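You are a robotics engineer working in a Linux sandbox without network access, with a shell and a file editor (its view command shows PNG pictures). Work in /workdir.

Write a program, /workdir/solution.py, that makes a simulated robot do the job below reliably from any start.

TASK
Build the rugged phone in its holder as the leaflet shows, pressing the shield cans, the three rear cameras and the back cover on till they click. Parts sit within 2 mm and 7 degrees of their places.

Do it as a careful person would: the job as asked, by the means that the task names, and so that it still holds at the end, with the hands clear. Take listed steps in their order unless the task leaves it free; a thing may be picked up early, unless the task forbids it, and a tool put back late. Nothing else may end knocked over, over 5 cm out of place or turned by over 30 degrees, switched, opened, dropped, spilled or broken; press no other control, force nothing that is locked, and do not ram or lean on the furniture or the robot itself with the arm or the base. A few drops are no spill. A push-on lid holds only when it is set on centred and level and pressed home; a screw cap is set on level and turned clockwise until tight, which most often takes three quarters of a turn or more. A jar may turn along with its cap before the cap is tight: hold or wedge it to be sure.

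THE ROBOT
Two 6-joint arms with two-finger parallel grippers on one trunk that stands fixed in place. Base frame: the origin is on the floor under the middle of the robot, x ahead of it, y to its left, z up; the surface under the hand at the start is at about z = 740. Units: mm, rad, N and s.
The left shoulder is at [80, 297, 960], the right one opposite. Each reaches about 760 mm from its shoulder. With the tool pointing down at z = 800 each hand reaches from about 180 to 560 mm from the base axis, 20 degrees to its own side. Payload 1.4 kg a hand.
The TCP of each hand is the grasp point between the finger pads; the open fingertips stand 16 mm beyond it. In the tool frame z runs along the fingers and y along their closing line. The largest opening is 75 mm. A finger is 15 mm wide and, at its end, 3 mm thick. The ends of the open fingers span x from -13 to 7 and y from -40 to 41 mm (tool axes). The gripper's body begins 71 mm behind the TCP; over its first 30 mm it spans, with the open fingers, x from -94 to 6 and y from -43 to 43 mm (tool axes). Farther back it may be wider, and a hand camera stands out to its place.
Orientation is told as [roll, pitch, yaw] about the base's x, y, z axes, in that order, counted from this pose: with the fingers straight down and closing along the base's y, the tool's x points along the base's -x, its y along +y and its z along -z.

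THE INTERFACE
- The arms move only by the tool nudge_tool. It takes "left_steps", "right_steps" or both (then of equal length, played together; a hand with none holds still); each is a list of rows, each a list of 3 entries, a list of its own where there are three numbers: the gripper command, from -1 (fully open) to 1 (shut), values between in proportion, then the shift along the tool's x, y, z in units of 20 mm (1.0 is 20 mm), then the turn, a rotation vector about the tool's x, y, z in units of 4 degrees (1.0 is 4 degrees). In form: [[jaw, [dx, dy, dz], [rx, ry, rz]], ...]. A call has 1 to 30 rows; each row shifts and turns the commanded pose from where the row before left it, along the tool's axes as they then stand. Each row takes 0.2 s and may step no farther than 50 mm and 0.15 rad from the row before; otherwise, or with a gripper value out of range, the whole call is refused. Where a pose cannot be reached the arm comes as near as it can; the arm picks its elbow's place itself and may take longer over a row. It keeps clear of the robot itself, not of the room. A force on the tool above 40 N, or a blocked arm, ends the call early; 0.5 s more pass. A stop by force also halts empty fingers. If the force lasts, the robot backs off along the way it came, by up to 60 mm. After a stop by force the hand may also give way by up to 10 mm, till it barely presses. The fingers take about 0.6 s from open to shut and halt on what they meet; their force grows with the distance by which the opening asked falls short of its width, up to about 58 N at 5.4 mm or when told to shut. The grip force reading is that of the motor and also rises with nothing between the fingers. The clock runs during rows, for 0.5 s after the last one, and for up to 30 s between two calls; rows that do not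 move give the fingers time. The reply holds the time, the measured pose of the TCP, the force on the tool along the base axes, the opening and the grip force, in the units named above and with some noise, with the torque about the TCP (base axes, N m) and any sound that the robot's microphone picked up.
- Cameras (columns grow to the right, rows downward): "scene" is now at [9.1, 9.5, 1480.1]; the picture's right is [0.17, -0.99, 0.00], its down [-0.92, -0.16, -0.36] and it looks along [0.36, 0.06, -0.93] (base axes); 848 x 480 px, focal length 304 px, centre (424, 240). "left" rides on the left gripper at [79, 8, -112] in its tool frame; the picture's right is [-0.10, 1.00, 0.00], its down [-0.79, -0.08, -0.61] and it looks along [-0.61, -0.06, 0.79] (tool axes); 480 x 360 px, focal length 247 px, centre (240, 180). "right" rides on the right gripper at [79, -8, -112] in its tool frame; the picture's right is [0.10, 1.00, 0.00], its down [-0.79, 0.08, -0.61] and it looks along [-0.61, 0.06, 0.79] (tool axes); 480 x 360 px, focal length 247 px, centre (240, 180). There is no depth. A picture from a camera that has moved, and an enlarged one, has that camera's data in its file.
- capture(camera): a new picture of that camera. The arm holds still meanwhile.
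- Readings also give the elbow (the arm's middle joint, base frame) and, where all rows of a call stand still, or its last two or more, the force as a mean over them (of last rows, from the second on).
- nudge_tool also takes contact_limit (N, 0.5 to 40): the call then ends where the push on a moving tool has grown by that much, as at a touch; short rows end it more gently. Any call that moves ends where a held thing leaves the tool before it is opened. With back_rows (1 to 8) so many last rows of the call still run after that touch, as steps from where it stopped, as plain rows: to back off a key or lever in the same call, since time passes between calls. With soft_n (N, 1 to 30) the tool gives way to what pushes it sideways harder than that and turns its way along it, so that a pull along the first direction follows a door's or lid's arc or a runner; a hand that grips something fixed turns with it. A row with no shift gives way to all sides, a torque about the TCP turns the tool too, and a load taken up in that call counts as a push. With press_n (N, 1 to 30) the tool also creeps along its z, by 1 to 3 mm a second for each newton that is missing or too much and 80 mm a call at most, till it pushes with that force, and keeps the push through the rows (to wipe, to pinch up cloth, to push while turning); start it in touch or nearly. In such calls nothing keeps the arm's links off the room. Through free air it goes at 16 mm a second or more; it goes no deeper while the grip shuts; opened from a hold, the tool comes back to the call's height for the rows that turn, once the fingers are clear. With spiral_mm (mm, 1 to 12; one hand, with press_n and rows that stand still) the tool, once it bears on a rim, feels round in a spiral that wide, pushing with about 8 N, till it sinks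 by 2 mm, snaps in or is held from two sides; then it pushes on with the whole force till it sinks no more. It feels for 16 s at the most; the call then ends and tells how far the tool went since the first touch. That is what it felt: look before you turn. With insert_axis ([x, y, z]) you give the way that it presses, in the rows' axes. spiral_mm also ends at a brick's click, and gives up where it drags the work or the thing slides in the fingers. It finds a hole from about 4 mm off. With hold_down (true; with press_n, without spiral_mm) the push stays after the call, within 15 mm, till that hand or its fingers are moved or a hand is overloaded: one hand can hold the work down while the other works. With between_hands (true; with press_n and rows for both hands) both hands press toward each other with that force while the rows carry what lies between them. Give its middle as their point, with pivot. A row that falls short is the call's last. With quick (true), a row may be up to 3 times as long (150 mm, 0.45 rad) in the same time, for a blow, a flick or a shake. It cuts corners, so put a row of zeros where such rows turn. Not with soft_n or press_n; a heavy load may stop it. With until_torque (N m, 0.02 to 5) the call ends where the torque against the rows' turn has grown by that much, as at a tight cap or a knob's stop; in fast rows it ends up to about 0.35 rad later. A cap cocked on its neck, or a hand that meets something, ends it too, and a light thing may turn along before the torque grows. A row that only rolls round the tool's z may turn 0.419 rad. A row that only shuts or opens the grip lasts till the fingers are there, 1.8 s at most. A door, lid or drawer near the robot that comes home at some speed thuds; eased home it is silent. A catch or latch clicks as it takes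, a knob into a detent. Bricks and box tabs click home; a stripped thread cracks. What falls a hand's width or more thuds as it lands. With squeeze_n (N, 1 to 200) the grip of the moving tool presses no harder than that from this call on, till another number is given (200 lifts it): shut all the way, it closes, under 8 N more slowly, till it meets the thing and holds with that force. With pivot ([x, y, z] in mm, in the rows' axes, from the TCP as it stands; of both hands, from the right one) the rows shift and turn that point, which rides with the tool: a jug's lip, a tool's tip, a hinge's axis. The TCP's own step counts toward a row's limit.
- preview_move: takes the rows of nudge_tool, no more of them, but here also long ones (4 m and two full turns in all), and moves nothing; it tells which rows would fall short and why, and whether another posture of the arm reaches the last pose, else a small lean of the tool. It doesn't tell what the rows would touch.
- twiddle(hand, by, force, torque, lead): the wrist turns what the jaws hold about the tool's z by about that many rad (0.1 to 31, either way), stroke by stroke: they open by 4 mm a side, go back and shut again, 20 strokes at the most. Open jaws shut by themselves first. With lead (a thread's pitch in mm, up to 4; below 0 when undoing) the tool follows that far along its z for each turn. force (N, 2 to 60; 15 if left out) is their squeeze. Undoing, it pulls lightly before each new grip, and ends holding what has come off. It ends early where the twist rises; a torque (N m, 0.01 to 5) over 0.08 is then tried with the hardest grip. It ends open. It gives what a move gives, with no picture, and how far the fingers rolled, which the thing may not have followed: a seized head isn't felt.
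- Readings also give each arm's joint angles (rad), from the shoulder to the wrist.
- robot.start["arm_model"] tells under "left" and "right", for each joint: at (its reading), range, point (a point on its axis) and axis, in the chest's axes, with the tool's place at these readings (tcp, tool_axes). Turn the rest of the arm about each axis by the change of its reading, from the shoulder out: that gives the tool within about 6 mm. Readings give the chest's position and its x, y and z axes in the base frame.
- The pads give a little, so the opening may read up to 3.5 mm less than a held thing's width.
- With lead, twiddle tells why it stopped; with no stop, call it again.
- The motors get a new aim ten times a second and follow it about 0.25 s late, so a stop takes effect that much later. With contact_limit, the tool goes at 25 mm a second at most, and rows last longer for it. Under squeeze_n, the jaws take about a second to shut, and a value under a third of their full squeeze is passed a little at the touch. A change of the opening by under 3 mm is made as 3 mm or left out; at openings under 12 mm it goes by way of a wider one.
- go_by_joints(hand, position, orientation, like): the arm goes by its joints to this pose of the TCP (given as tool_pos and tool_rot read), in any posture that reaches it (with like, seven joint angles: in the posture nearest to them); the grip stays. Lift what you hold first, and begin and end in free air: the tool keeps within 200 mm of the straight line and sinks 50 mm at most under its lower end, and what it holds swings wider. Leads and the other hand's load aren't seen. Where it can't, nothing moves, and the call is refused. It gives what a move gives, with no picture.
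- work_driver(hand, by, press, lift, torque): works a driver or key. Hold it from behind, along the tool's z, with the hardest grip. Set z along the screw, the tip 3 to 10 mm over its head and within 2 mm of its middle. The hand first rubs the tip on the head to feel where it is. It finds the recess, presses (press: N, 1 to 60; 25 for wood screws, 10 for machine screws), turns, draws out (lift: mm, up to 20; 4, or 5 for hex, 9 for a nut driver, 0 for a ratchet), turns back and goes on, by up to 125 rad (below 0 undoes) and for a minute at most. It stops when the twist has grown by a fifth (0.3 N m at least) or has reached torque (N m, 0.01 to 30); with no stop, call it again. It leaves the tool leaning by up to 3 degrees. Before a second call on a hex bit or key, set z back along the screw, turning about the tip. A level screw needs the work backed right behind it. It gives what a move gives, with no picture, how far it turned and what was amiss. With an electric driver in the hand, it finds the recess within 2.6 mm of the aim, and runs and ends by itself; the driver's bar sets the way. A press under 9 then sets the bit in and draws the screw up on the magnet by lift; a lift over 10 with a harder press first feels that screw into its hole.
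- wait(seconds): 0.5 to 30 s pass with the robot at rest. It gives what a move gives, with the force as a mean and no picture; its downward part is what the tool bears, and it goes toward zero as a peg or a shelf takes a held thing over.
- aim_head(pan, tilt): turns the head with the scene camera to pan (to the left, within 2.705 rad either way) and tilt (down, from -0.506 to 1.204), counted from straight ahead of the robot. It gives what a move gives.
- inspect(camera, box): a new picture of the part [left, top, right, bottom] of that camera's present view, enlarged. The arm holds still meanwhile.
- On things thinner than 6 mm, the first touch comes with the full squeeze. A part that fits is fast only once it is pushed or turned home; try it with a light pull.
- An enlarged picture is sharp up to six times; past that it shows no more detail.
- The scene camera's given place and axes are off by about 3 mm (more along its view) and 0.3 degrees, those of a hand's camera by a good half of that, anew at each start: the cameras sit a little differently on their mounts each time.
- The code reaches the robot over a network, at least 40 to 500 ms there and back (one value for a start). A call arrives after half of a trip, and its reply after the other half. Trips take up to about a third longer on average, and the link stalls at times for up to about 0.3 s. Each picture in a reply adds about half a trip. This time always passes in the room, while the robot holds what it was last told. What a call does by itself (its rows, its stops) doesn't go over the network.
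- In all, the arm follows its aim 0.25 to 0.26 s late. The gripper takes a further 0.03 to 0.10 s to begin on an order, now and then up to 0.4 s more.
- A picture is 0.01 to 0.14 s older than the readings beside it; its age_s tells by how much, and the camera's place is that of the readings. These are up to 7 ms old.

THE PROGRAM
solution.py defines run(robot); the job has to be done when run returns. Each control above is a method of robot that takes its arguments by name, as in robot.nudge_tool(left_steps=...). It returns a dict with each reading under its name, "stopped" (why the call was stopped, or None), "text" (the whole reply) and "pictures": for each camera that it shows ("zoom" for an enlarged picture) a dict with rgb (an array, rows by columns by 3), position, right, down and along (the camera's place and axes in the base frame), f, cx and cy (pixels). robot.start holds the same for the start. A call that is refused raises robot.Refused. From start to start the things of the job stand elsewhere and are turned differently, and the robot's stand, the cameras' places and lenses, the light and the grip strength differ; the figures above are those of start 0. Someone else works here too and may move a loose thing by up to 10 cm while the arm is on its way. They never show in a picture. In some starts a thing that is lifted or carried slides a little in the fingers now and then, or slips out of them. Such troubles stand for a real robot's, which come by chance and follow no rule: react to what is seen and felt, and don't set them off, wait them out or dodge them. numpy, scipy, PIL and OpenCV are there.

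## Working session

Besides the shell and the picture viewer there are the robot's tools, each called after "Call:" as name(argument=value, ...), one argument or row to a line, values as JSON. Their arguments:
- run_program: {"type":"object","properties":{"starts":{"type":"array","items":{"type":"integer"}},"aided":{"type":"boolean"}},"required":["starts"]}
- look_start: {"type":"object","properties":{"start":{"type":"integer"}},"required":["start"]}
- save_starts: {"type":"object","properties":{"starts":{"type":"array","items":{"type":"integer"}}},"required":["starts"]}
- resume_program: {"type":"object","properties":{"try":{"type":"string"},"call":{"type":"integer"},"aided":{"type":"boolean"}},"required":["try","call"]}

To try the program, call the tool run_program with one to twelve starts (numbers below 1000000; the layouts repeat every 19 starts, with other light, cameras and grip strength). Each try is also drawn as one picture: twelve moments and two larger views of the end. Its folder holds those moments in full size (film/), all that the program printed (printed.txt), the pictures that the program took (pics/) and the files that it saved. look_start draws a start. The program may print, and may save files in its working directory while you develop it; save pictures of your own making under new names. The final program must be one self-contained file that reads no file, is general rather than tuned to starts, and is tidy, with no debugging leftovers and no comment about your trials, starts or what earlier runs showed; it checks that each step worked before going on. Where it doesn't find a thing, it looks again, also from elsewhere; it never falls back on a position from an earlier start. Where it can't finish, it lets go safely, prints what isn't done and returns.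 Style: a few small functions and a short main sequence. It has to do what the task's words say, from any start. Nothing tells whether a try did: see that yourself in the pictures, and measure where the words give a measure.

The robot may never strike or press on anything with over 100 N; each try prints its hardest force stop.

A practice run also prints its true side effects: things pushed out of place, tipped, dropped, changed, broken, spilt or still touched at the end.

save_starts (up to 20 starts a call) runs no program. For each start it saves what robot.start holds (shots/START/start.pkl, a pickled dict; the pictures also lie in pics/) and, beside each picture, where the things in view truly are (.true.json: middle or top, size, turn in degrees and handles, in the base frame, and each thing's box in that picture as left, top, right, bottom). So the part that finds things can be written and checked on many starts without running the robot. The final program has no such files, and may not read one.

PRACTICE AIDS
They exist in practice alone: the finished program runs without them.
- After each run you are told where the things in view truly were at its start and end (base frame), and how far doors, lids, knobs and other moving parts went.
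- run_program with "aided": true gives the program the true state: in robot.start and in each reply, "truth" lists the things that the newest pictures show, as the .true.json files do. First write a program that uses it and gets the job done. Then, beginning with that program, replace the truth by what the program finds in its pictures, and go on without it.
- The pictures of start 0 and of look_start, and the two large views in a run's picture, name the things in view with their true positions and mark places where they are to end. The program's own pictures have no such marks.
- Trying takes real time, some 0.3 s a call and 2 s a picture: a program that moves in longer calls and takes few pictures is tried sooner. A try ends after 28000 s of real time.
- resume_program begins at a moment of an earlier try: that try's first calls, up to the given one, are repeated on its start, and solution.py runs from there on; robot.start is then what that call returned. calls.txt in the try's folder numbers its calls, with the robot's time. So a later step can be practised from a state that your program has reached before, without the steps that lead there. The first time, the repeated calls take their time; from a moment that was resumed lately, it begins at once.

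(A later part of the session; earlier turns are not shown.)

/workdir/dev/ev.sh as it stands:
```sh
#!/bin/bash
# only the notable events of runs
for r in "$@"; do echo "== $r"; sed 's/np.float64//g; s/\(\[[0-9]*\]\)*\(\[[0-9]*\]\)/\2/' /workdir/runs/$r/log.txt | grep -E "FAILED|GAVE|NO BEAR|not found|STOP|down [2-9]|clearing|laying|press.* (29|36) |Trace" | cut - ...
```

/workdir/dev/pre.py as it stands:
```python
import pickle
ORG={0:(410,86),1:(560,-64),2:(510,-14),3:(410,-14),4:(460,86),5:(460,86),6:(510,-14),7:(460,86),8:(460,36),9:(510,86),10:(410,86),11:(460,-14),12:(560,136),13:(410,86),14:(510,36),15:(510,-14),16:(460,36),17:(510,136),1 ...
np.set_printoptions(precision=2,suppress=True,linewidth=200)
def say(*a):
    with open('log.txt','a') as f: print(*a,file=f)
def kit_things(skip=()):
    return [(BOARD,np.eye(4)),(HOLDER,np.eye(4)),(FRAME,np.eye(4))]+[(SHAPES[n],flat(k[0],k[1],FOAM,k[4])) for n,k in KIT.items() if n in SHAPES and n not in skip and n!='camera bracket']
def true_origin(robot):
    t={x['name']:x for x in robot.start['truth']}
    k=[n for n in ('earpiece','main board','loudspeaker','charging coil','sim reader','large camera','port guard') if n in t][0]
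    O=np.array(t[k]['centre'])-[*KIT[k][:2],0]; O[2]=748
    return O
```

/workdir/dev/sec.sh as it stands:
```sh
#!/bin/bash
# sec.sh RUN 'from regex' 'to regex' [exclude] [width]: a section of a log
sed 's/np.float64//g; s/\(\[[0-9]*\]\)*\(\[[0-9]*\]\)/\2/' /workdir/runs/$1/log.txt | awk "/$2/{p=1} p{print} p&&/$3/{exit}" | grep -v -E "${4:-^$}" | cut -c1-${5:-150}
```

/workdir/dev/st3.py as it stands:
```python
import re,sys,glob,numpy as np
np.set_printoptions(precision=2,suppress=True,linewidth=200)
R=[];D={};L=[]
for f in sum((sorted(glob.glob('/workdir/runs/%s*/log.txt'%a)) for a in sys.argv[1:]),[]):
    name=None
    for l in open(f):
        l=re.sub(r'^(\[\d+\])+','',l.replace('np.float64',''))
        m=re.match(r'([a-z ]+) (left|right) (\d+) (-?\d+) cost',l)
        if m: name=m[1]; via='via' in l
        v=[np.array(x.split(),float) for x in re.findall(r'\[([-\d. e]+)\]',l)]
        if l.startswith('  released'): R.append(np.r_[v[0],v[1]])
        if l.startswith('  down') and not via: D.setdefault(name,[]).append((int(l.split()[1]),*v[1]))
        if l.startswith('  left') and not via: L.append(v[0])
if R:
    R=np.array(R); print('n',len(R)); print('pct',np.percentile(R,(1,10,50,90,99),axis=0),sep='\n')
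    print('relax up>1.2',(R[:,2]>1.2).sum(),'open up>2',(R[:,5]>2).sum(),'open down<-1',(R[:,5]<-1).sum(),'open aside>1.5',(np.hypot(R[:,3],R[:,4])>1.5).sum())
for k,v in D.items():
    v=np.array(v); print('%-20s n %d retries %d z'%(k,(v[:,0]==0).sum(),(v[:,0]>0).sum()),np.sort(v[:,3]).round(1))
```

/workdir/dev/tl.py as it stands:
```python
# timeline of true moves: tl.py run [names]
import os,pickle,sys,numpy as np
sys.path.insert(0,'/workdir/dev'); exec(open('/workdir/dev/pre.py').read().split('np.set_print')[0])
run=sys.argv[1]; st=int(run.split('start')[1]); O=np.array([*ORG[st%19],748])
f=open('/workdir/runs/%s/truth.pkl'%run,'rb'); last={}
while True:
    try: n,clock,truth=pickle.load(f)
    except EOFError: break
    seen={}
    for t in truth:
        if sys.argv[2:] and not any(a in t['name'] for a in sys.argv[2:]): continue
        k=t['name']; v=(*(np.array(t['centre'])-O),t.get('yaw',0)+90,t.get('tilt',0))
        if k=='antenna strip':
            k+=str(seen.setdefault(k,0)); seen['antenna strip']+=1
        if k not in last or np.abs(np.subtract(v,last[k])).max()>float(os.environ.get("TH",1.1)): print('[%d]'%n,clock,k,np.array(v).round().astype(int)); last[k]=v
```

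Call:
run_program(
  starts=[57,58,60,48,50,51,40,33],
  aided=true,
)

```text
start 57: the program ran to its end; ended at 1536 s after 892 calls; force stops 0; side effects: none; picture: runs/055_start57/film.png
truly, at the start (base frame, mm): earpiece middle [453.0, 311.0, 759.0], turned 0.0 degrees; selfie camera middle [453.0, 361.0, 759.0], turned -90.0 degrees; headphone socket middle [453.0, 408.0, 759.0], turned -90.0 degrees; loudspeaker middle [453.0, -169.0, 759.0], turned -90.0 degrees; vibration motor middle [453.0, -229.0, 759.0], turned -90.0 degrees; sim reader middle [388.0, -169.0, 759.0], turned 0.0 degrees; antenna strip middle [398.0, -229.0, 759.0], turned -90.0 degrees; antenna strip middle [353.0, -229.0, 759.0], turned -90.0 degrees; main board middle [413.0, 246.0, 758.0], turned -90.0 degrees; camera bracket middle [216.0, 283.0, 751.0], turned -20.0 degrees; charge port board middle [283.0, -169.0, 758.0], turned -90.0 degrees; port guard middle [283.0, -229.0, 759.0], turned -90.0 degrees; flat battery middle [423.0, -82.0, 760.0], turned -90.0 degrees; charging coil middle [288.0, -84.0, 758.0], turned -90.0 degrees; long shield can middle [383.0, 311.0, 758.0], turned -90.0 degrees; short shield can middle [383.0, 361.0, 758.0], turned 0.0 degrees
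truly, at the end (base frame, mm): rugged back cover middle [410.0, 86.0, 775.0], turned -90.0 degrees; phone job board middle [348.0, 86.0, 752.0], turned -90.0 degrees; rugged phone frame middle [410.0, 86.0, 767.0], turned -90.0 degrees

start 58: the program ran to its end; ended at 2112 s after 975 calls; force stops 0; side effects: none; picture: runs/055_start58/film.png
truly, at the start (base frame, mm): earpiece middle [603.0, 161.0, 759.0], turned 0.0 degrees; selfie camera middle [603.0, 211.0, 759.0], turned -90.0 degrees; headphone socket middle [603.0, 258.0, 759.0], turned -90.0 degrees; loudspeaker middle [603.0, -319.0, 759.0], turned -90.0 degrees; vibration motor middle [603.0, -379.0, 759.0], turned -90.0 degrees; sim reader middle [538.0, -319.0, 759.0], turned 0.0 degrees; antenna strip middle [548.0, -379.0, 759.0], turned -90.0 degrees; antenna strip middle [503.0, -379.0, 759.0], turned -90.0 degrees; main board middle [563.0, 96.0, 758.0], turned -90.0 degrees; camera bracket middle [406.0, 291.0, 749.0], turned 93.0 degrees; charge port board middle [433.0, -319.0, 758.0], turned -90.0 degrees; port guard middle [433.0, -379.0, 759.0], turned -90.0 degrees; flat battery middle [573.0, -232.0, 760.0], turned -90.0 degrees; charging coil middle [438.0, -234.0, 758.0], turned -90.0 degrees; long shield can middle [533.0, 161.0, 758.0], turned -90.0 degrees; short shield can middle [533.0, 211.0, 758.0], turned 0.0 degrees
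truly, at the end (base frame, mm): earpiece middle [561.0, 10.0, 767.0], turned -90.0 degrees; selfie camera middle [587.0, 10.0, 767.0], turned -90.0 degrees; headphone socket middle [535.0, 10.0, 767.0], turned -90.0 degrees; loudspeaker middle [540.0, -121.0, 767.0], turned -90.0 degrees; vibration motor middle [565.0, -120.0, 767.0], turned -89.0 degrees; sim reader middle [587.0, -120.0, 766.0], turned -90.0 degrees; antenna strip middle [593.0, -50.0, 767.0], turned -91.0 degrees; antenna strip middle [503.0, -379.0, 759.0], turned -90.0 degrees; main board middle [561.0, -16.0, 768.0], turned -90.0 degrees; camera bracket middle [560.0, -16.0, 771.0], turned -89.0 degrees; charge port board middle [561.0, -138.0, 768.0], turned -90.0 degrees; port guard middle [561.0, -138.0, 770.0], turned -90.0 degrees; flat battery middle [573.0, -232.0, 760.0], turned -90.0 degrees; charging coil middle [438.0, -234.0, 758.0], turned -90.0 degrees; short shield can middle [575.0, -27.0, 770.0], turned -90.0 degrees; large camera middle [538.0, -10.0, 772.0], turned -89.0 degrees
Stopped because the far antenna strip does not go in. Not fitted: far antenna strip, near antenna strip, battery, charging coil, back cover.

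start 60: the program ran to its end; ended at 1442 s after 788 calls; force stops 0; side effects: none; picture: runs/055_start60/film.png
truly, at the start (base frame, mm): earpiece middle [453.0, 211.0, 759.0], turned 0.0 degrees; selfie camera middle [453.0, 261.0, 759.0], turned -90.0 degrees; headphone socket middle [453.0, 308.0, 759.0], turned -90.0 degrees; loudspeaker middle [453.0, -269.0, 759.0], turned -90.0 degrees; vibration motor middle [453.0, -329.0, 759.0], turned -90.0 degrees; sim reader middle [388.0, -269.0, 759.0], turned 0.0 degrees; antenna strip middle [398.0, -329.0, 759.0], turned -90.0 degrees; antenna strip middle [353.0, -329.0, 759.0], turned -90.0 degrees; main board middle [413.0, 146.0, 758.0], turned -90.0 degrees; camera bracket middle [239.0, 233.0, 751.0], turned 78.0 degrees; charge port board middle [283.0, -269.0, 758.0], turned -90.0 degrees; port guard middle [283.0, -329.0, 759.0], turned -90.0 degrees; flat battery middle [423.0, -182.0, 760.0], turned -90.0 degrees; charging coil middle [288.0, -184.0, 758.0], turned -90.0 degrees; long shield can middle [383.0, 211.0, 758.0], turned -90.0 degrees; short shield can middle [383.0, 261.0, 758.0], turned 0.0 degrees
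truly, at the end (base frame, mm): rugged back cover middle [410.0, -14.0, 775.0], turned -90.0 degrees

start 48: the program ran to its end; ended at 1365 s after 813 calls; force stops 0; side effects: none; picture: runs/055_start48/film.png
truly, at the start (base frame, mm): earpiece middle [453.0, 311.0, 759.0], turned 0.0 degrees; selfie camera middle [453.0, 361.0, 759.0], turned -90.0 degrees; headphone socket middle [453.0, 408.0, 759.0], turned -90.0 degrees; loudspeaker middle [453.0, -169.0, 759.0], turned -90.0 degrees; vibration motor middle [453.0, -229.0, 759.0], turned -90.0 degrees; sim reader middle [388.0, -169.0, 759.0], turned 0.0 degrees; antenna strip middle [398.0, -229.0, 759.0], turned -90.0 degrees; antenna strip middle [353.0, -229.0, 759.0], turned -90.0 degrees; main board middle [413.0, 246.0, 758.0], turned -90.0 degrees; camera bracket middle [209.0, 226.0, 751.0], turned -126.0 degrees; charge port board middle [283.0, -169.0, 758.0], turned -90.0 degrees; port guard middle [283.0, -229.0, 759.0], turned -90.0 degrees; flat battery middle [423.0, -82.0, 760.0], turned -90.0 degrees; charging coil middle [288.0, -84.0, 758.0], turned -90.0 degrees; long shield can middle [383.0, 311.0, 758.0], turned -90.0 degrees; short shield can middle [383.0, 361.0, 758.0], turned 0.0 degrees
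truly, at the end (base frame, mm): rugged back cover middle [410.0, 86.0, 775.0], turned -90.0 degrees; phone job board middle [348.0, 86.0, 752.0], turned -90.0 degrees; rugged phone frame middle [410.0, 86.0, 767.0], turned -90.0 degrees

start 50: the program ran to its end; ended at 2147 s after 1093 calls; force stops 0; side effects: none; picture: runs/055_start50/film.png
truly, at the start (base frame, mm): earpiece middle [603.0, 361.0, 759.0], turned 0.0 degrees; selfie camera middle [603.0, 411.0, 759.0], turned -90.0 degrees; headphone socket middle [603.0, 458.0, 759.0], turned -90.0 degrees; loudspeaker middle [603.0, -119.0, 759.0], turned -90.0 degrees; vibration motor middle [603.0, -179.0, 759.0], turned -90.0 degrees; sim reader middle [538.0, -119.0, 759.0], turned 0.0 degrees; antenna strip middle [548.0, -179.0, 759.0], turned -90.0 degrees; antenna strip middle [503.0, -179.0, 759.0], turned -90.0 degrees; main board middle [563.0, 296.0, 758.0], turned -90.0 degrees; camera bracket middle [541.0, 451.0, 751.0], turned 120.0 degrees; charge port board middle [433.0, -119.0, 758.0], turned -90.0 degrees; port guard middle [433.0, -179.0, 759.0], turned -90.0 degrees; flat battery middle [573.0, -32.0, 760.0], turned -90.0 degrees; charging coil middle [438.0, -34.0, 758.0], turned -90.0 degrees; long shield can middle [533.0, 361.0, 758.0], turned -90.0 degrees; short shield can middle [533.0, 411.0, 758.0], turned 0.0 degrees
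truly, at the end (base frame, mm): rugged back cover middle [560.0, 136.0, 775.0], turned -90.0 degrees; phone job board middle [498.0, 136.0, 752.0], turned -90.0 degrees; rugged phone frame middle [560.0, 136.0, 767.0], turned -90.0 degrees

start 51: the program ran to its end; ended at 1498 s after 1047 calls; force stops 0; side effects: none; picture: runs/055_start51/film.png
truly, at the start (base frame, mm): earpiece middle [453.0, 311.0, 759.0], turned 0.0 degrees; selfie camera middle [453.0, 361.0, 759.0], turned -90.0 degrees; headphone socket middle [453.0, 408.0, 759.0], turned -90.0 degrees; loudspeaker middle [453.0, -169.0, 759.0], turned -90.0 degrees; vibration motor middle [453.0, -229.0, 759.0], turned -90.0 degrees; sim reader middle [388.0, -169.0, 759.0], turned 0.0 degrees; antenna strip middle [398.0, -229.0, 759.0], turned -90.0 degrees; antenna strip middle [353.0, -229.0, 759.0], turned -90.0 degrees; main board middle [413.0, 246.0, 758.0], turned -90.0 degrees; camera bracket middle [220.0, 344.0, 751.0], turned 178.0 degrees; charge port board middle [283.0, -169.0, 758.0], turned -90.0 degrees; port guard middle [283.0, -229.0, 759.0], turned -90.0 degrees; flat battery middle [423.0, -82.0, 760.0], turned -90.0 degrees; charging coil middle [288.0, -84.0, 758.0], turned -90.0 degrees; long shield can middle [383.0, 311.0, 758.0], turned -90.0 degrees; short shield can middle [383.0, 361.0, 758.0], turned 0.0 degrees
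truly, at the end (base frame, mm): rugged back cover middle [410.0, 86.0, 775.0], turned -90.0 degrees; phone job board middle [348.0, 86.0, 752.0], turned -90.0 degrees; rugged phone frame middle [410.0, 86.0, 767.0], turned -90.0 degrees

start 40: the program ran to its end; ended at 1763 s after 877 calls; force stops 0; side effects: none; picture: runs/055_start40/film.png
truly, at the start (base frame, mm): earpiece middle [553.0, 211.0, 759.0], turned 0.0 degrees; selfie camera middle [553.0, 261.0, 759.0], turned -90.0 degrees; headphone socket middle [553.0, 308.0, 759.0], turned -90.0 degrees; loudspeaker middle [553.0, -269.0, 759.0], turned -90.0 degrees; vibration motor middle [553.0, -329.0, 759.0], turned -90.0 degrees; sim reader middle [488.0, -269.0, 759.0], turned 0.0 degrees; antenna strip middle [498.0, -329.0, 759.0], turned -90.0 degrees; antenna strip middle [453.0, -329.0, 759.0], turned -90.0 degrees; main board middle [513.0, 146.0, 758.0], turned -90.0 degrees; camera bracket middle [354.0, 327.0, 751.0], turned 157.0 degrees; charge port board middle [383.0, -269.0, 758.0], turned -90.0 degrees; port guard middle [383.0, -329.0, 759.0], turned -90.0 degrees; flat battery middle [523.0, -182.0, 760.0], turned -90.0 degrees; charging coil middle [388.0, -184.0, 758.0], turned -90.0 degrees; long shield can middle [483.0, 211.0, 758.0], turned -90.0 degrees; short shield can middle [483.0, 261.0, 758.0], turned 0.0 degrees
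truly, at the end (base frame, mm): earpiece middle [510.0, 60.0, 767.0], turned -90.0 degrees; selfie camera middle [536.0, 60.0, 767.0], turned -89.0 degrees; headphone socket middle [484.0, 60.0, 767.0], turned -90.0 degrees; main board middle [510.0, 34.0, 768.0], turned -90.0 degrees; camera bracket middle [511.0, 34.0, 771.0], turned -90.0 degrees; flat battery middle [510.0, -22.0, 767.0], turned -90.0 degrees; large camera middle [487.0, 40.0, 772.0], turned -91.0 degrees; medium camera middle [511.0, 40.0, 772.0], turned -91.0 degrees; small camera middle [533.0, 40.0, 772.0], turned -90.0 degrees; rugged back cover middle [510.0, -14.0, 775.0], turned -90.0 degrees

start 33: the program ran to its end; ended at 1369 s after 747 calls; force stops 0; side effects: none; picture: runs/055_start33/film.png
truly, at the start (base frame, mm): earpiece middle [553.0, 261.0, 759.0], turned 0.0 degrees; selfie camera middle [553.0, 311.0, 759.0], turned -90.0 degrees; headphone socket middle [553.0, 358.0, 759.0], turned -90.0 degrees; loudspeaker middle [553.0, -219.0, 759.0], turned -90.0 degrees; vibration motor middle [553.0, -279.0, 759.0], turned -90.0 degrees; sim reader middle [488.0, -219.0, 759.0], turned 0.0 degrees; antenna strip middle [498.0, -279.0, 759.0], turned -90.0 degrees; antenna strip middle [453.0, -279.0, 759.0], turned -90.0 degrees; main board middle [513.0, 196.0, 758.0], turned -90.0 degrees; camera bracket middle [464.0, 213.0, 756.0], turned 73.0 degrees; charge port board middle [383.0, -219.0, 758.0], turned -90.0 degrees; port guard middle [383.0, -279.0, 759.0], turned -90.0 degrees; flat battery middle [523.0, -132.0, 760.0], turned -90.0 degrees; charging coil middle [388.0, -134.0, 758.0], turned -90.0 degrees; long shield can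 middle [483.0, 261.0, 758.0], turned -90.0 degrees; short shield can middle [483.0, 311.0, 758.0], turned 0.0 degrees
truly, at the end (base frame, mm): rugged back cover middle [510.0, 36.0, 775.0], turned -90.0 degrees
```

```bash
cd /workdir; N=30 dev/ev.sh $(ls runs | grep ^055); python3 dev/st3.py 055; for r in runs/055*; do echo $r; dev/sec.sh $(basename $r) 'DONE charging' 'DONE back' 'settle|see|released' 150 | head -30; done
```

```text
== 055_start33
  not found: this is not the camera bracket
clearing camera bracket
== 055_start40
      2   not found: this is not the camera bracket
  down 2 rim 7.9 2.6 [0.78 0.76] [ 0.06 -0.66  8.28] [-0.6  0.2  0.1] F [-1.7  0.2  5.3]  width 33.9
  down 3 rim 7.9 2.6 [0.8  0.78] [-0.14 -0.22  1.73] [0.1 0.1 0.1] F [-5.2  3.1  0.8]  width 33.9
STOP stopped in row 15 (right hand): the held thing left the tool; the commanded pose is now the measured one [-4.1 -2.8  0. ] 8.4
FAILED battery stopped in row 15 (right hand): the held thing left the tool; the commanded pose is now the measured one [('left', 
== 055_start48
  down 2 rim 8.0 1.7 [0.81 0.64] [ 0.51 -0.89  0.83] [ 0.3  0.1 -0.2] F [-1.  -1.5  1.2]  width 45.4
  press left 29 True [-0.4 -0.5  1.6]
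== 055_start50
FAILED sim reader the fingers do not get round the sim reader [('left', 47.1), ('right', 36.9)] False
== 055_start51
      2   not found: this is not the camera bracket
FAILED battery the fingers do not get round the battery [('left', 75.0), ('right', 16.8)] False
  press left 29 True [ 0.8 -0.5  0.8]
== 055_start57
  down 2 rim 7.9 2.2 [0.89 0.8 ] [-0.46  0.1   0.86] [0.3 0.2 0. ] F [-1.7  0.4  2.5]  width 34.0
  press left 29 True [ 2.4 -2.  -0.6]
== 055_start58
      2   not found: this is not the camera bracket
FAILED camera bracket the camera bracket is not where it was [('left', 47.0), ('right', 57.0)] False
  not found: this is not the camera bracket
  down 2 rim 8.0 1.7 [0.65 0.63] [2.51 2.34 9.28] [ 1.5 -0.5  0. ] F [ 0.5 -0.7  4.6]  width 45.5
  down 3 rim 8.0 1.7 [0.67 0.62] [-0.19 -0.21  0.4 ] [ 0.5  0.1 -0.1] F [ 2.  -0.3  0.3]  width 45.5
FAILED far antenna strip the far antenna strip lies amiss [('left', 75.1), ('right', 22.9)] False
      3   not found: this is not the far antenna strip
      9 FAILED far antenna strip no grip suits the far antenna strip [('left', 75.1), ('right', 74.7)] False
GAVE UP the far antenna strip does not go in
== 055_start60
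FAILED port guard the port guard lies amiss [('left', 75.1), ('right', 62.3)] False
n 170
pct
[[-0.34 -0.73 -0.95 -1.84 -1.47 -1.98]
 [-0.11 -0.3  -0.22 -0.33 -0.41 -0.52]
 [ 0.11  0.    0.09  0.1  -0.01  0.  ]
 [ 0.53  0.3   0.41  0.64  0.42  0.22]
 [ 1.45  0.75  1.28  1.43  1.15  0.97]]
relax up>1.2 2 open up>2 0 open down<-1 9 open aside>1.5 8
main board           n 8 retries 6 z [-0.1  0.5  0.6  0.9  1.   1.   1.3  1.7  8.3  8.3  8.6  8.8  8.9  9.2]
headphone socket     n 8 retries 1 z [-0.1  0.   0.   0.2  0.2  0.4  0.6  1.   2.1]
earpiece             n 8 retries 0 z [-0.5 -0.4 -0.2 -0.1 -0.1 -0.1 -0.1 -0.1]
selfie camera        n 8 retries 2 z [-0.5 -0.4 -0.3  0.1  0.2  0.5  1.4  1.4  1.5  1.7]
long shield can      n 8 retries 0 z [0.6 1.2 1.3 1.4 1.5 1.5 1.6 1.9]
short shield can     n 8 retries 0 z [1.1 1.4 1.5 1.6 1.6 1.7 1.8 2.2]
large camera         n 8 retries 0 z [0.2 0.5 0.6 0.8 1.  1.  1.1 1.8]
medium camera        n 8 retries 0 z [0.2 0.6 0.6 0.7 0.8 1.  1.2 1.6]
small camera         n 8 retries 0 z [0.1 0.4 0.4 0.5 0.5 1.1 1.3 1.4]
camera bracket       n 8 retries 1 z [0.3 0.5 0.7 0.8 0.9 1.  1.2 1.2 4. ]
loudspeaker          n 8 retries 0 z [-0.6 -0.   0.   0.   0.3  0.4  0.5  1.2]
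vibration motor      n 8 retries 1 z [-0.5 -0.2 -0.   0.3  0.4  0.5  0.5  1.   2.1]
sim reader           n 8 retries 1 z [-0.1 -0.1 -0.  -0.  -0.   0.2  0.3  0.9  2.5]
charge port board    n 8 retries 7 z [0.1 0.3 0.4 0.5 0.6 0.7 0.8 1.  9.2 9.3 9.3 9.4 9.5 9.6 9.8]
port guard           n 8 retries 0 z [-0.3  0.1  0.1  0.3  0.3  0.4  0.7  0.7]
far antenna strip    n 8 retries 2 z [-0.8 -0.8 -0.8 -0.6 -0.3 -0.2  0.2  1.3  1.9  1.9]
near antenna strip   n 7 retries 0 z [-0.2  0.   0.2  0.4  0.6  0.9  1.2]
battery              n 6 retries 1 z [-0.1  0.3  0.4  0.4  0.6  0.6  1.8]
charging coil        n 7 retries 0 z [-0.1  0.   0.1  0.4  0.4  0.7  1. ]
back cover           n 7 retries 2 z [0.9 1.  1.3 1.4 1.7 1.9 2.2 2.9 3. ]
runs/055_start33
DONE charging coil 1124
back cover left 0 15 cost 3.53 [(5.0), (5.0)]  clock 1273.2
  gripped 67.9 of 70.0 in hand [-0.45 -0.68  0.59] [ 0.05  0.18 -0.04]
  down 0 rim 12.1 2.3 [0.96 0.94] [-0.09 -0.49  1.44] [-0.2  0.1 -0.3] F [ 4.4 -2.9  3.7]  width 71.1
  left [-0.02  0.44  0.93] [ 0.2  0.4 -0.3]
  on [ 0.77 -0.93  1.76] 
  press left 15 False [-2.2  1.1 -0.7]
  on [ 1.28 -0.6   1.73] 
  press left 22 True [ 4.6 -3.1  0.2]
DONE back cover 1219
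runs/055_start40
DONE charging coil 1385
back cover right 0 15 cost 3.53 [(5.0), (5.0)]  clock 1601.6
  gripped 67.5 of 70.0 in hand [-1.08 -1.58  0.36] [-0.05  0.2  -0.11]
  down 0 rim 11.9 2.3 [0.89 0.87] [0.76 1.62 3.05] [ 0.2 -0.2  0.1] F [1.7 1.2 1.7]  width 71.1
  down 1 rim 11.9 2.3 [0.91 0.91] [-0.4  -0.99  2.19] [-0.2 -0.1  0.1] F [ 3.9  1.7 -0.9]  width 71.1
  left [ 0.25 -0.31  0.89] [ 0.   0.3 -0.1]
  on [0.7  0.25 1.  ] 
  press right 15 False [-2.3 -1.2 -0.6]
  on [1.33 0.53 0.88] 
  press right 22 True [-3.3 -1.5 -1.2]
DONE back cover 1591
runs/055_start48
DONE charging coil 1126
    body right 90 [-142.45   -3.53   13.32] 180 9
    body right 90 [-141.2    -3.53   13.99] 180 14
    body right 90 [-140.     -3.53   14.64] 180 19
back cover left 0 -5 cost 4.75 [(5.0), (5.0)]  clock 1249.1
  gripped 67.8 of 70.0 in hand [0.25 0.3  0.4 ] [-0.07 -0.04 -0.02]
  down 0 rim 12.1 2.3 [0.83 0.87] [-0.21 -0.23  1.  ] [-0.2  0.3  0.1] F [ 1.7 -0.3  1.6]  width 71.2
  left [-0.46  0.66  0.95] [0.2 0.9 0.2]
  on [ 0.53 -0.88  1.13] 
  press left 15 False [ 0.2 -0.5 -0.7]
  on [-0.15 -0.38  1.2 ] 
  press left 22 False [-2.   1.1  0.7]
  on [-1.15 -1.88  1.38] 
  on [-0.45 -0.47  1.26] 
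  press left 29 True [-0.4 -0.5  1.6]
DONE back cover 1252
runs/055_start50
DONE charging coil 1605
back cover left 90 5 cost 0.2 [(22.0), 12] ('via', array([-140.,   20.,    0.]), (-15.000000000000002)) clock 1983.2
  gripped 24.2 of 25.5 in hand [ 0.5  -0.54 -0.17] [ 0.03 -0.39 -0.23]
  down 0 rim 0.0 2.3 [0.79 0.79] [-0.31  0.08  0.18] [ 0.   0.1 -0.2] F [-0.9  0.6  0.4]  width 24.2
  left [-0.44 -0.01 -0.08] [ 1.   0.1 -0.1]
AGAIN back cover [-140.43   23.1   -15.48] [  1.   -0.1 -15.1]
back cover left 0 15 cost 3.53 [(5.0), (5.0)]  clock 2031.6
  gripped 67.3 of 70.0 in hand [-1.39 -0.65  0.07] [-0.17  0.19 -0.23]
  down 0 rim 12.2 2.3 [0.97 0.97] [ 0.47 -0.32  2.9 ] [ 0.  -0.2 -0.1] F [-5.1  0.6  0.1]  width 71.0
  down 1 rim 12.2 2.3 [0.89 0.86] [-0.39 -0.24  1.68] [-0.1 -0.1  0. ] F [-7.7  3.2 -0.4]  width 71.0
  left [-0.22  0.08  1.02] [ 0.2  0.5 -0.1]
  on [1.49 1.27 1.83] 
  press left 15 False [-0.2  0.4  0.5]
  on [1.5  0.39 1.41] 
  press left 22 True [-3.6  0.6  0. ]
DONE back cover 1757
runs/055_start51
DONE charging coil 1235
back cover left 0 -5 cost 4.95 [(5.0), (5.0)]  clock 1384.7
  gripped 68.1 of 70.0 in hand [-0.11  0.82 -0.42] [-0.    0.26  0.04]
  down 0 rim 12.2 2.3 [0.76 0.76] [-0.31 -0.55  1.87] [-0.3  0.3  0.1] F [ 2.1 -0.4  0.5]  width 71.3
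  left [-0.45  0.43  0.9 ] [0.3 0.7 0.1]
  on [ 0.05 -0.    1.14] 
  press left 15 False [ 0.4 -0.3  2.1]
  on [-0.07  0.09  1.25] 
  press left 22 False [ 0.8 -0.1 -0.7]
  on [ 0.37 -0.28  0.77] 
  press left 29 True [ 0.8 -0.5  0.8]
DONE back cover 1349
runs/055_start57
DONE charging coil 1224
    body left 90 [-198.31   54.89   13.41] 84 10
    body left 90 [-198.43   53.65   14.09] 84 15
    body left 90 [-198.55   52.46   14.75] 84 20
    body left 90 [-200.36   34.55   14.73] 84 20
    body left 90 [-198.56   52.33   15.4 ] 84 25
    body left 90 [-200.37   34.42   15.37] 84 25
    body left 90 [-199.87   39.45   13.71] -96 20
    body left 90 [-198.06   57.36   13.73] -96 20
    body left 90 [-198.09   57.03   14.14] -96 25
    body left 90 [-199.9    39.12   14.11] -96 25
    body left 90 [-199.93   38.82   14.5 ] -96 30
    body left 90 [-198.12   56.73   14.52] -96 30
    body left 90 [-201.67   21.54   13.68] -96 20
    body left 90 [-199.8    40.06   13.29] -96 15
    body left 90 [-201.7    21.21   14.08] -96 25
    body left 90 [-198.     57.97   13.32] -96 15
    body left 90 [-201.61   22.16   13.27] -96 15
    body left 90 [-201.73   20.91   14.47] -96 30
    body left 90 [-199.95   38.55   14.86] -96 35
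    body left 90 [-198.15   56.46   14.89] -96 35
    body left 90 [-201.76   20.64   14.84] -96 35
    body left 90 [-199.93   38.82   15.23] -96 40
    body left 90 [-198.12   56.73   15.26] -96 40
    body left 90 [-201.73   20.91   15.21] -96 40
    body right 90 [-200.32   40.7    13.29] 174 15
back cover right 90 5 cost 4.03 [(22.0), 12] ('via', array([-120.,    0.,    0.]), (0.0)) clock 1272.8
  gripped 24.2 of 25.5 in hand [-0.98  0.3   0.26] [-0.19  0.18  0.28]
  down 0 rim 0.0 2.3 [0.74 0.75] [ 0.42  0.01 -0.36] [ 0.1  0.3 -0.1] F [0.8 1.7 0.9]  width 24.2
  left [ 0.78 -0.36 -0.17] [-0.1 -0.3  0.1]
runs/055_start58
runs/055_start60
DONE charging coil 1155
back cover right 0 25 cost 5.4 [(5.0), (5.0)]  clock 1316.0
  gripped 67.9 of 70.0 in hand [-0.09  0.6   0.19] [ 0.03 -0.   -0.14]
  down 0 rim 12.3 2.3 [0.85 0.82] [ 0.55 -0.45  1.26] [0.  0.1 0.1] F [-2.5 -2.1  2.4]  width 71.0
  left [1.02 0.12 0.88] [0.1 0.3 0.2]
  on [-0.43 -1.1   1.34] 
  press left 15 False [ 0.3 -1.6  0.8]
  on [-0.8  -0.04  0.45] 
  press left 22 True [-0.4  1.  -0.4]
DONE back cover 1270
```

```bash
cd /workdir; dev/sec.sh 055_start58 'DONE port guard' 'GAVE' 'xxxx' 200 | head -60; python3 dev/tl.py 055_start58 antenna
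```

```text
DONE port guard 1454
far antenna strip right 0 30 cost 4.1 [(22.0), (3.5)]  clock 1758.2
[110]    see [0.98 0.97] 0.87 [ 0.07  0.08 -0.  ] [-0.  -0.   0.3]
    settle 0 [ 3.13 -0.55 17.45]
    settle 1 [-0.61 -0.02 -0.24]
[111]    see [0.94 0.96] 0.87 [0.26 0.03 0.01] [ 0.  -0.  -0.1]
    settle 0 [-0.77 -1.   -0.73]
    settle 1 [-0.06 -0.24 -0.35]
[112]    see [0.93 0.95] 0.86 [-0.22 -0.43 -0.  ] [-0.  -0.  -0.1]
    settle 0 [ 0.53  1.77 -0.37]
  gripped 18.9 of 20 in hand [-1.34 -1.39  0.27] [-0.03  0.1  -0.21]
    settle 0 [-0.39 -2.02  0.69]
    settle 1 [-0.13  0.23  2.  ]
    settle 2 [-0.03 -0.77  2.32]
    settle 3 [-0.45 -0.78 -0.17]
  down 0 rim 1.5 1.7 [0.76 0.72] [0.47 0.26 1.31] [-0.  -0.1  0.2] F [-3.7 -2.4  0.1]  width 18.9
  released [1.74 0.76 1.47] [ 0.03 -2.13  0.05] -0.6
[113]    see [0.78 0.69] 0.28 [ 1.41 -0.05  0.06] [ 0.3  1.  -0.4] | 0.56 [-6.07 -0.66 -0.4 ] [ 0.1 -0.  -0.6]
  left [-5.6  -0.42 -0.4 ] [ 0.1 -0.  -0.5]
FAILED far antenna strip the far antenna strip lies amiss [('left', 75.1), ('right', 22.9)] False
[118]   examined far antenna strip [0.46 0.12 0.46 0.12] [28.41 14.34 13.97] 2.8 lean 4.5 evidence -0.13 ground [15.45 16.9 ]
  not found: this is not the far antenna strip
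[119]  search far antenna strip [27.   13.58  0.  ] 0.381 [41.62 17.43  0.  ] -180
[124]   examined far antenna strip [0.51 0.13 0.51 0.13] [32.19 14.78 12.83] 1.2 lean 13.0 evidence 0.25 ground [15.45 15.45]
  not found: this is not the far antenna strip
[125]  search far antenna strip [ 0 90  0] 0.382 [42.31  6.15  0.  ] -180
[130]   examined far antenna strip [0.58 0.11 0.58 0.11] [32.65 14.78 13.44] 2.3 lean 20.1 evidence 0.2 ground [15.45 15.45]
  not found: this is not the far antenna strip
[131]  search far antenna strip [  0 -90   0] 0.355 [40.77 22.31  0.  ] -180
[136]   examined far antenna strip [0.73 0.09 0.73 0.09] [32.82 13.6  15.89] -0.1 lean 39.1 evidence 0.17 ground [15.45 15.45]
AGAIN far antenna strip [ 0.22 -0.4   0.49] [  0.2 -39.1   0. ]
FAILED far antenna strip no grip suits the far antenna strip [('left', 75.1), ('right', 74.7)] False
[141]   examined far antenna strip [0.73 0.05 0.73 0.05] [34.31 13.76 16.3 ] 0.0 lean 51.2 evidence 0.25 ground [15.45 15.45]
AGAIN far antenna strip [ 1.71 -0.24  0.9 ] [ -0.3 -51.2  -0.1]
FAILED far antenna strip no grip suits the far antenna strip [('left', 75.1), ('right', 74.7)] False
[146]   examined far antenna strip [0.71 0.06 0.71 0.06] [34.41 13.8  16.21] 0.1 lean 51.4 evidence 0.25 ground [15.45 16.9 ]
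AGAIN far antenna strip [ 1.81 -0.2   0.81] [ -0.4 -51.4  -0.1]
FAILED far antenna strip no grip suits the far antenna strip [('left', 75.1), ('right', 74.7)] False
[151]   examined far antenna strip [0.79 0.06 0.79 0.06] [34.72 13.6  17.46] -0.5 lean 61.1 evidence 0.2 ground [15.45 16.9 ]
AGAIN far antenna strip [ 2.12 -0.4   2.06] [ -0.6 -61.1  -0.6]
FAILED far antenna strip no grip suits the far antenna strip [('left', 75.1), ('right', 74.7)] False
[156]   examined far antenna strip [0.74 0.07 0.74 0.07] [34.68 13.58 17.58] 0.3 lean 63.5 evidence 0.18 ground [15.45 16.9 ]
AGAIN far antenna strip [ 2.08 -0.42  2.18] [ -0.6 -63.5  -0.2]
FAILED far antenna strip no grip suits the far antenna strip [('left', 75.1), ('right', 74.7)] False
[161]   examined far antenna strip [0.77 0.12 0.77 0.12] [35.02 13.78 17.33] -1.7 lean 69.8 evidence 0.14 ground [15.45 16.9 ]
AGAIN far antenna strip [ 2.42 -0.22  1.93] [  0.1 -69.8  -0.6]
FAILED far antenna strip no grip suits the far antenna strip [('left', 75.1), ('right', 74.7)] False
[166]   examined far antenna strip [0.72 0.08 0.72 0.08] [35.01 13.72 17.58] -1.3 lean 71.5 evidence 0.13 ground [15.45 16.9 ]
AGAIN far antenna strip [ 2.41 -0.28  2.18] [ -0.1 -71.5  -0.6]
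FAILED far antenna strip no grip suits the far antenna strip [('left', 75.1), ('right', 74.7)] False
[171]   examined far antenna strip [0.7  0.09 0.7  0.09] [35.14 13.77 17.57] -0.9 lean 72.3 evidence 0.12 ground [15.45 16.9 ]
AGAIN far antenna strip [ 2.54 -0.23  2.17] [ -0.2 -72.3  -0.5]
FAILED far antenna strip no grip suits the far antenna strip [('left', 75.1), ('right', 74.7)] False
[176]   examined far antenna strip [0.74 0.08 0.74 0.08] [34.94 13.72 17.53] -1.2 lean 70.6 evidence 0.12 ground [15.45 16.9 ]
AGAIN far antenna strip [ 2.34 -0.28  2.13] [  0.  -70.6  -0.5]
FAILED far antenna strip no grip suits the far antenna strip [('left', 75.1), ('right', 74.7)] False
[181]   examined far antenna strip [0.71 0.08 0.71 0.08] [35.22 13.77 17.65] -1.0 lean 73.2 evidence 0.12 ground [15.45 16.9 ]
AGAIN far antenna strip [ 2.62 -0.23  2.25] [ -0.1 -73.2  -0.4]
GAVE UP the far antenna strip does not go in
[0] None antenna strip0 [ -12 -315   11    0    0]
[0] None antenna strip1 [ -57 -315   11    0    0]
[112] None antenna strip0 [32 12 24  0  1]
[112] None antenna strip0 [33 14 20  0  0]
[112] None antenna strip0 [33 14 19 -1 60]
```

```bash
cd /workdir; dev/sec.sh 055_start60 'DONE charge port' 'DONE port guard' 'xxxx' 200 | head -60; python3 dev/tl.py 055_start60 guard; cat dev/show.py | head -30
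```

```text
DONE charge port board 881
port guard right 90 5 cost 0.2 [(22.0), (12.0)]  clock 1001.9
[65]    see [0.88 0.7 ] 0.86 [-0.13 -0.94  0.31] [ 0.2 -0.   0.2]
    settle 0 [ 0.92  0.76 13.08]
    settle 1 [ 0.79 -0.24 -1.04]
    settle 2 [ 1.68  0.3  -0.87]
[66]    see [0.86 0.71] 0.41 [-0.48  0.18 -0.16] [ 0. -0.  0.] ev 0.48
    settle 0 [ 0.3   1.21 -0.11]
  gripped 49.3 of 50 in hand [-0.11 -1.02  0.11] [-0.3   0.2   0.06]
    settle 0 [-0.31 -0.94  5.31]
    settle 1 [-0.24 -0.16  0.84]
  down 0 rim 6.6 1.7 [0.77 0.65] [ 0.78 -0.14  0.08] [ 0.2  0.  -0.1] F [-1.7 -1.3  0.7]  width 49.3
  released [ 0.31 -0.2   0.09] [ 0.19  0.03 -0.12] 0.3
[67]    see [0.78 0.68] 0.76 [-0.19  0.75  0.23] [7.9 0.6 0.2]
  left [0.59 0.61 0.23] [7.9 0.6 0.1]
FAILED port guard the port guard lies amiss [('left', 75.1), ('right', 62.3)] False
[72]   examined port guard [0.79 0.16 0.64 0.15] [  0.56 -73.81  19.52] 0.1 lean 1.7 evidence 0.85 ground [18.56 25.4 ]
DONE port guard 949
[0] None port guard [-127 -315   11    0    0]
[66] None port guard [  1 -74  37   0   1]
[66] None port guard [  1 -74  22   0   1]
# usage: show.py run n1 n2 ... : draws the located part in the saved views
exec(open('/workdir/dev/lib.py').read())
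def loadloc(run,n):
    d=pickle.load(open(glob.glob('/workdir/runs/%s/loc%03d.pkl'%(run if '_' in run else run+'*',int(n)))[0],'rb')); vs=[]
    for v in d['views']:
        w=View(dict(rgb=cv2.imdecode(v['jpg'],1),f=v['f'],cx=v['centre'][0]+.5,cy=v['centre'][1]+.5),v['T'],v.get('enlarged',v['f']>300)); w.free=cv2.imdecode(v['free'],0); vs.append(w)
    d['views']=vs; return d
if __name__=='__main__':
    ims=[]; a=sys.argv[2:]; wide='-w' in a; plain='-p' in a; env='-e' in a
    for n in [x for x in a if x[0]!='-']:
        d=loadloc(sys.argv[1],n)
        for v in d['views'] if wide else d['views'][-1:]:
            es=[] if plain else [Edges(v,[(SHAPES[d['name'][0]],d['T'])],d['others'])]+([Edges(v,d['others'],[(SHAPES[d['name'][0]],d['T'])])] if env else [])
            im=draw(v,es,s=640/v.rgb.shape[1]); cv2.putText(im,'%s %s %.2f'%(n,d['name'][0],d['share']),(5,18),0,.6,(0,255,255),2); ims.append(im)
    sheet(ims,min(len(ims),2 if len(ims)<5 else 3),'/workdir/v/a.png')
```

```bash
cd /workdir; python3 dev/show.py 055_start58 113 136 146 -w -p
```

```text
(no output)
```

View /workdir/v/a.png

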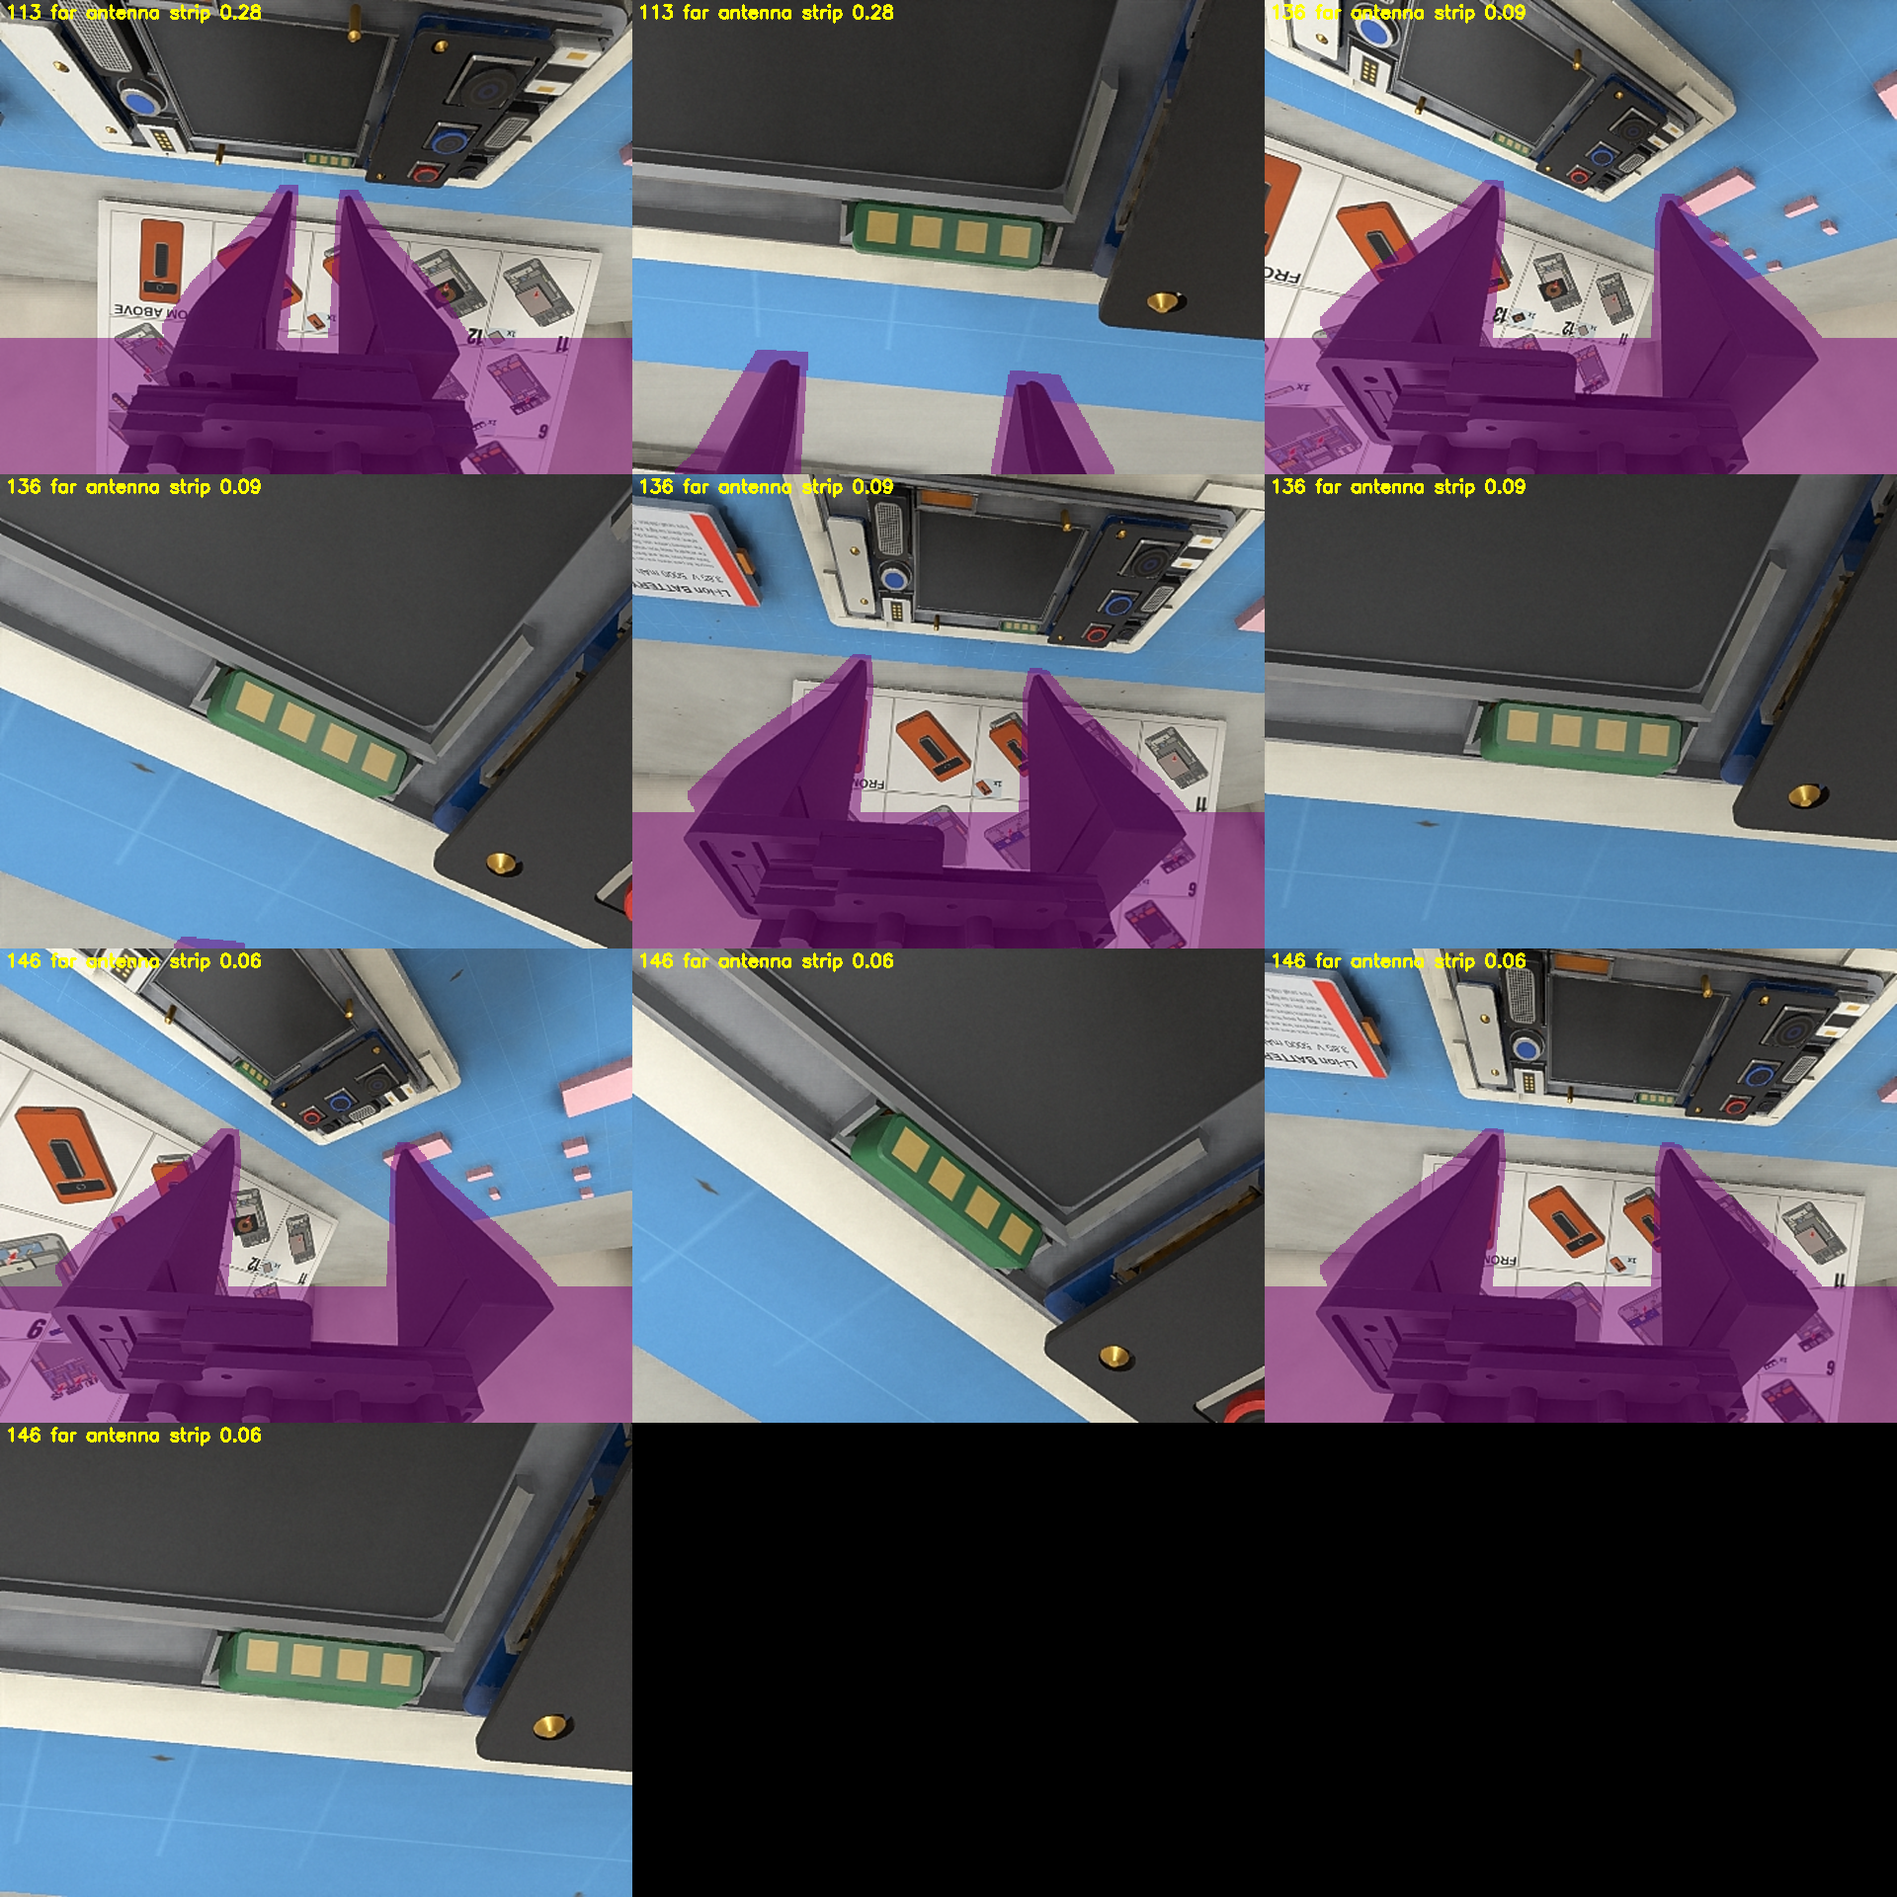

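```bash
cd /workdir; for r in runs/04[0-9]* runs/05*; do grep -H -E "FAILED.*(left the tool|slipped)" $r/log.txt 2>/dev/null | sed 's/\[[0-9]*\]//g' | cut -c1-110; done; ls runs | awk -F_ '$1>=40' | wc -l; dev/sec.sh 055_start40 'DONE near' 'DONE battery' 'xxxx' 200 | head -40; python3 dev/tl.py 055_start40 battery
```

```text
runs/043_start20/log.txt:FAILED charging coil stopped in row 1 (right hand): the held thing left the tool; the
runs/043_start20/log.txt:FAILED charging coil stopped in row 2 (right hand): the held thing left the tool; the
runs/046_start32/log.txt:FAILED port guard stopped in row 11 (right hand): the held thing left the tool; the c
runs/046_start38/log.txt:FAILED battery stopped in row 4 (right hand): the held thing left the tool; the comma
runs/048_start39/log.txt:FAILED battery stopped in row 15 (right hand): the held thing left the tool; the comm
runs/055_start40/log.txt:FAILED battery stopped in row 15 (right hand): the held thing left the tool; the comm
47
DONE near antenna strip 1282
battery right 90 10 cost 0.26 [(21.0), (12.0)]  clock 1481.5
[95]    see [0.77 0.74] 0.88 [-0.04 -0.26  0.34] [ 0.4 -0.1  0. ]
    settle 0 [ 1.77  0.06 15.  ]
    settle 1 [-0.6   0.95 -0.47]
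    settle 2 [ 0.04  0.02 -1.13]
[96]    see [0.78 0.74] 0.83 [ 0.03  0.08 -0.05] [0.1 0.  0. ]
    settle 0 [-0.66  0.12  1.53]
    settle 1 [ 0.14  0.51 -0.39]
[97]    see [0.77 0.72] 0.82 [-0.09  0.31  0.09] [-0.1  0.  -0.1]
    settle 0 [-0.57  0.42 -0.62]
    settle 1 [ 0.57 -0.81 -0.97]
    settle 2 [ 0.83 -0.17  0.16]
[98]    see [0.77 0.72] 0.84 [ 0.01 -0.3  -0.11] [0.  0.  0.1]
    settle 0 [ 1.14 -0.33  0.39]
  gripped 53.1 of 54 in hand [-1.05  0.42 -0.48] [-0.01 -0.01 -0.04]
STOP stopped in row 15 (right hand): the held thing left the tool; the commanded pose is now the measured one [-4.1 -2.8  0. ] 8.4 stopped in row 15 (right hand): the held thing left the tool; the com
FAILED battery stopped in row 15 (right hand): the held thing left the tool; the commanded pose is now the measured one [('left', 47.1), ('right', 0.9)] True
  released [-0.32  0.17 -1.33] [-5.78  0.43  1.74] 0.3
[103]   examined battery [0.92 0.32 0.55 0.37] [ -0.05 -10.28  16.  ] -0.1 lean 0.0 evidence 0.64 ground [15.45 16.9 ]
[104]   level 0.66 [ -0.54 -10.57  16.87] -0.1
DONE battery 1324
[0] None flat battery [  13 -168   12    0    0]
[98] None flat battery [ 1 -9 19  0  0]
```

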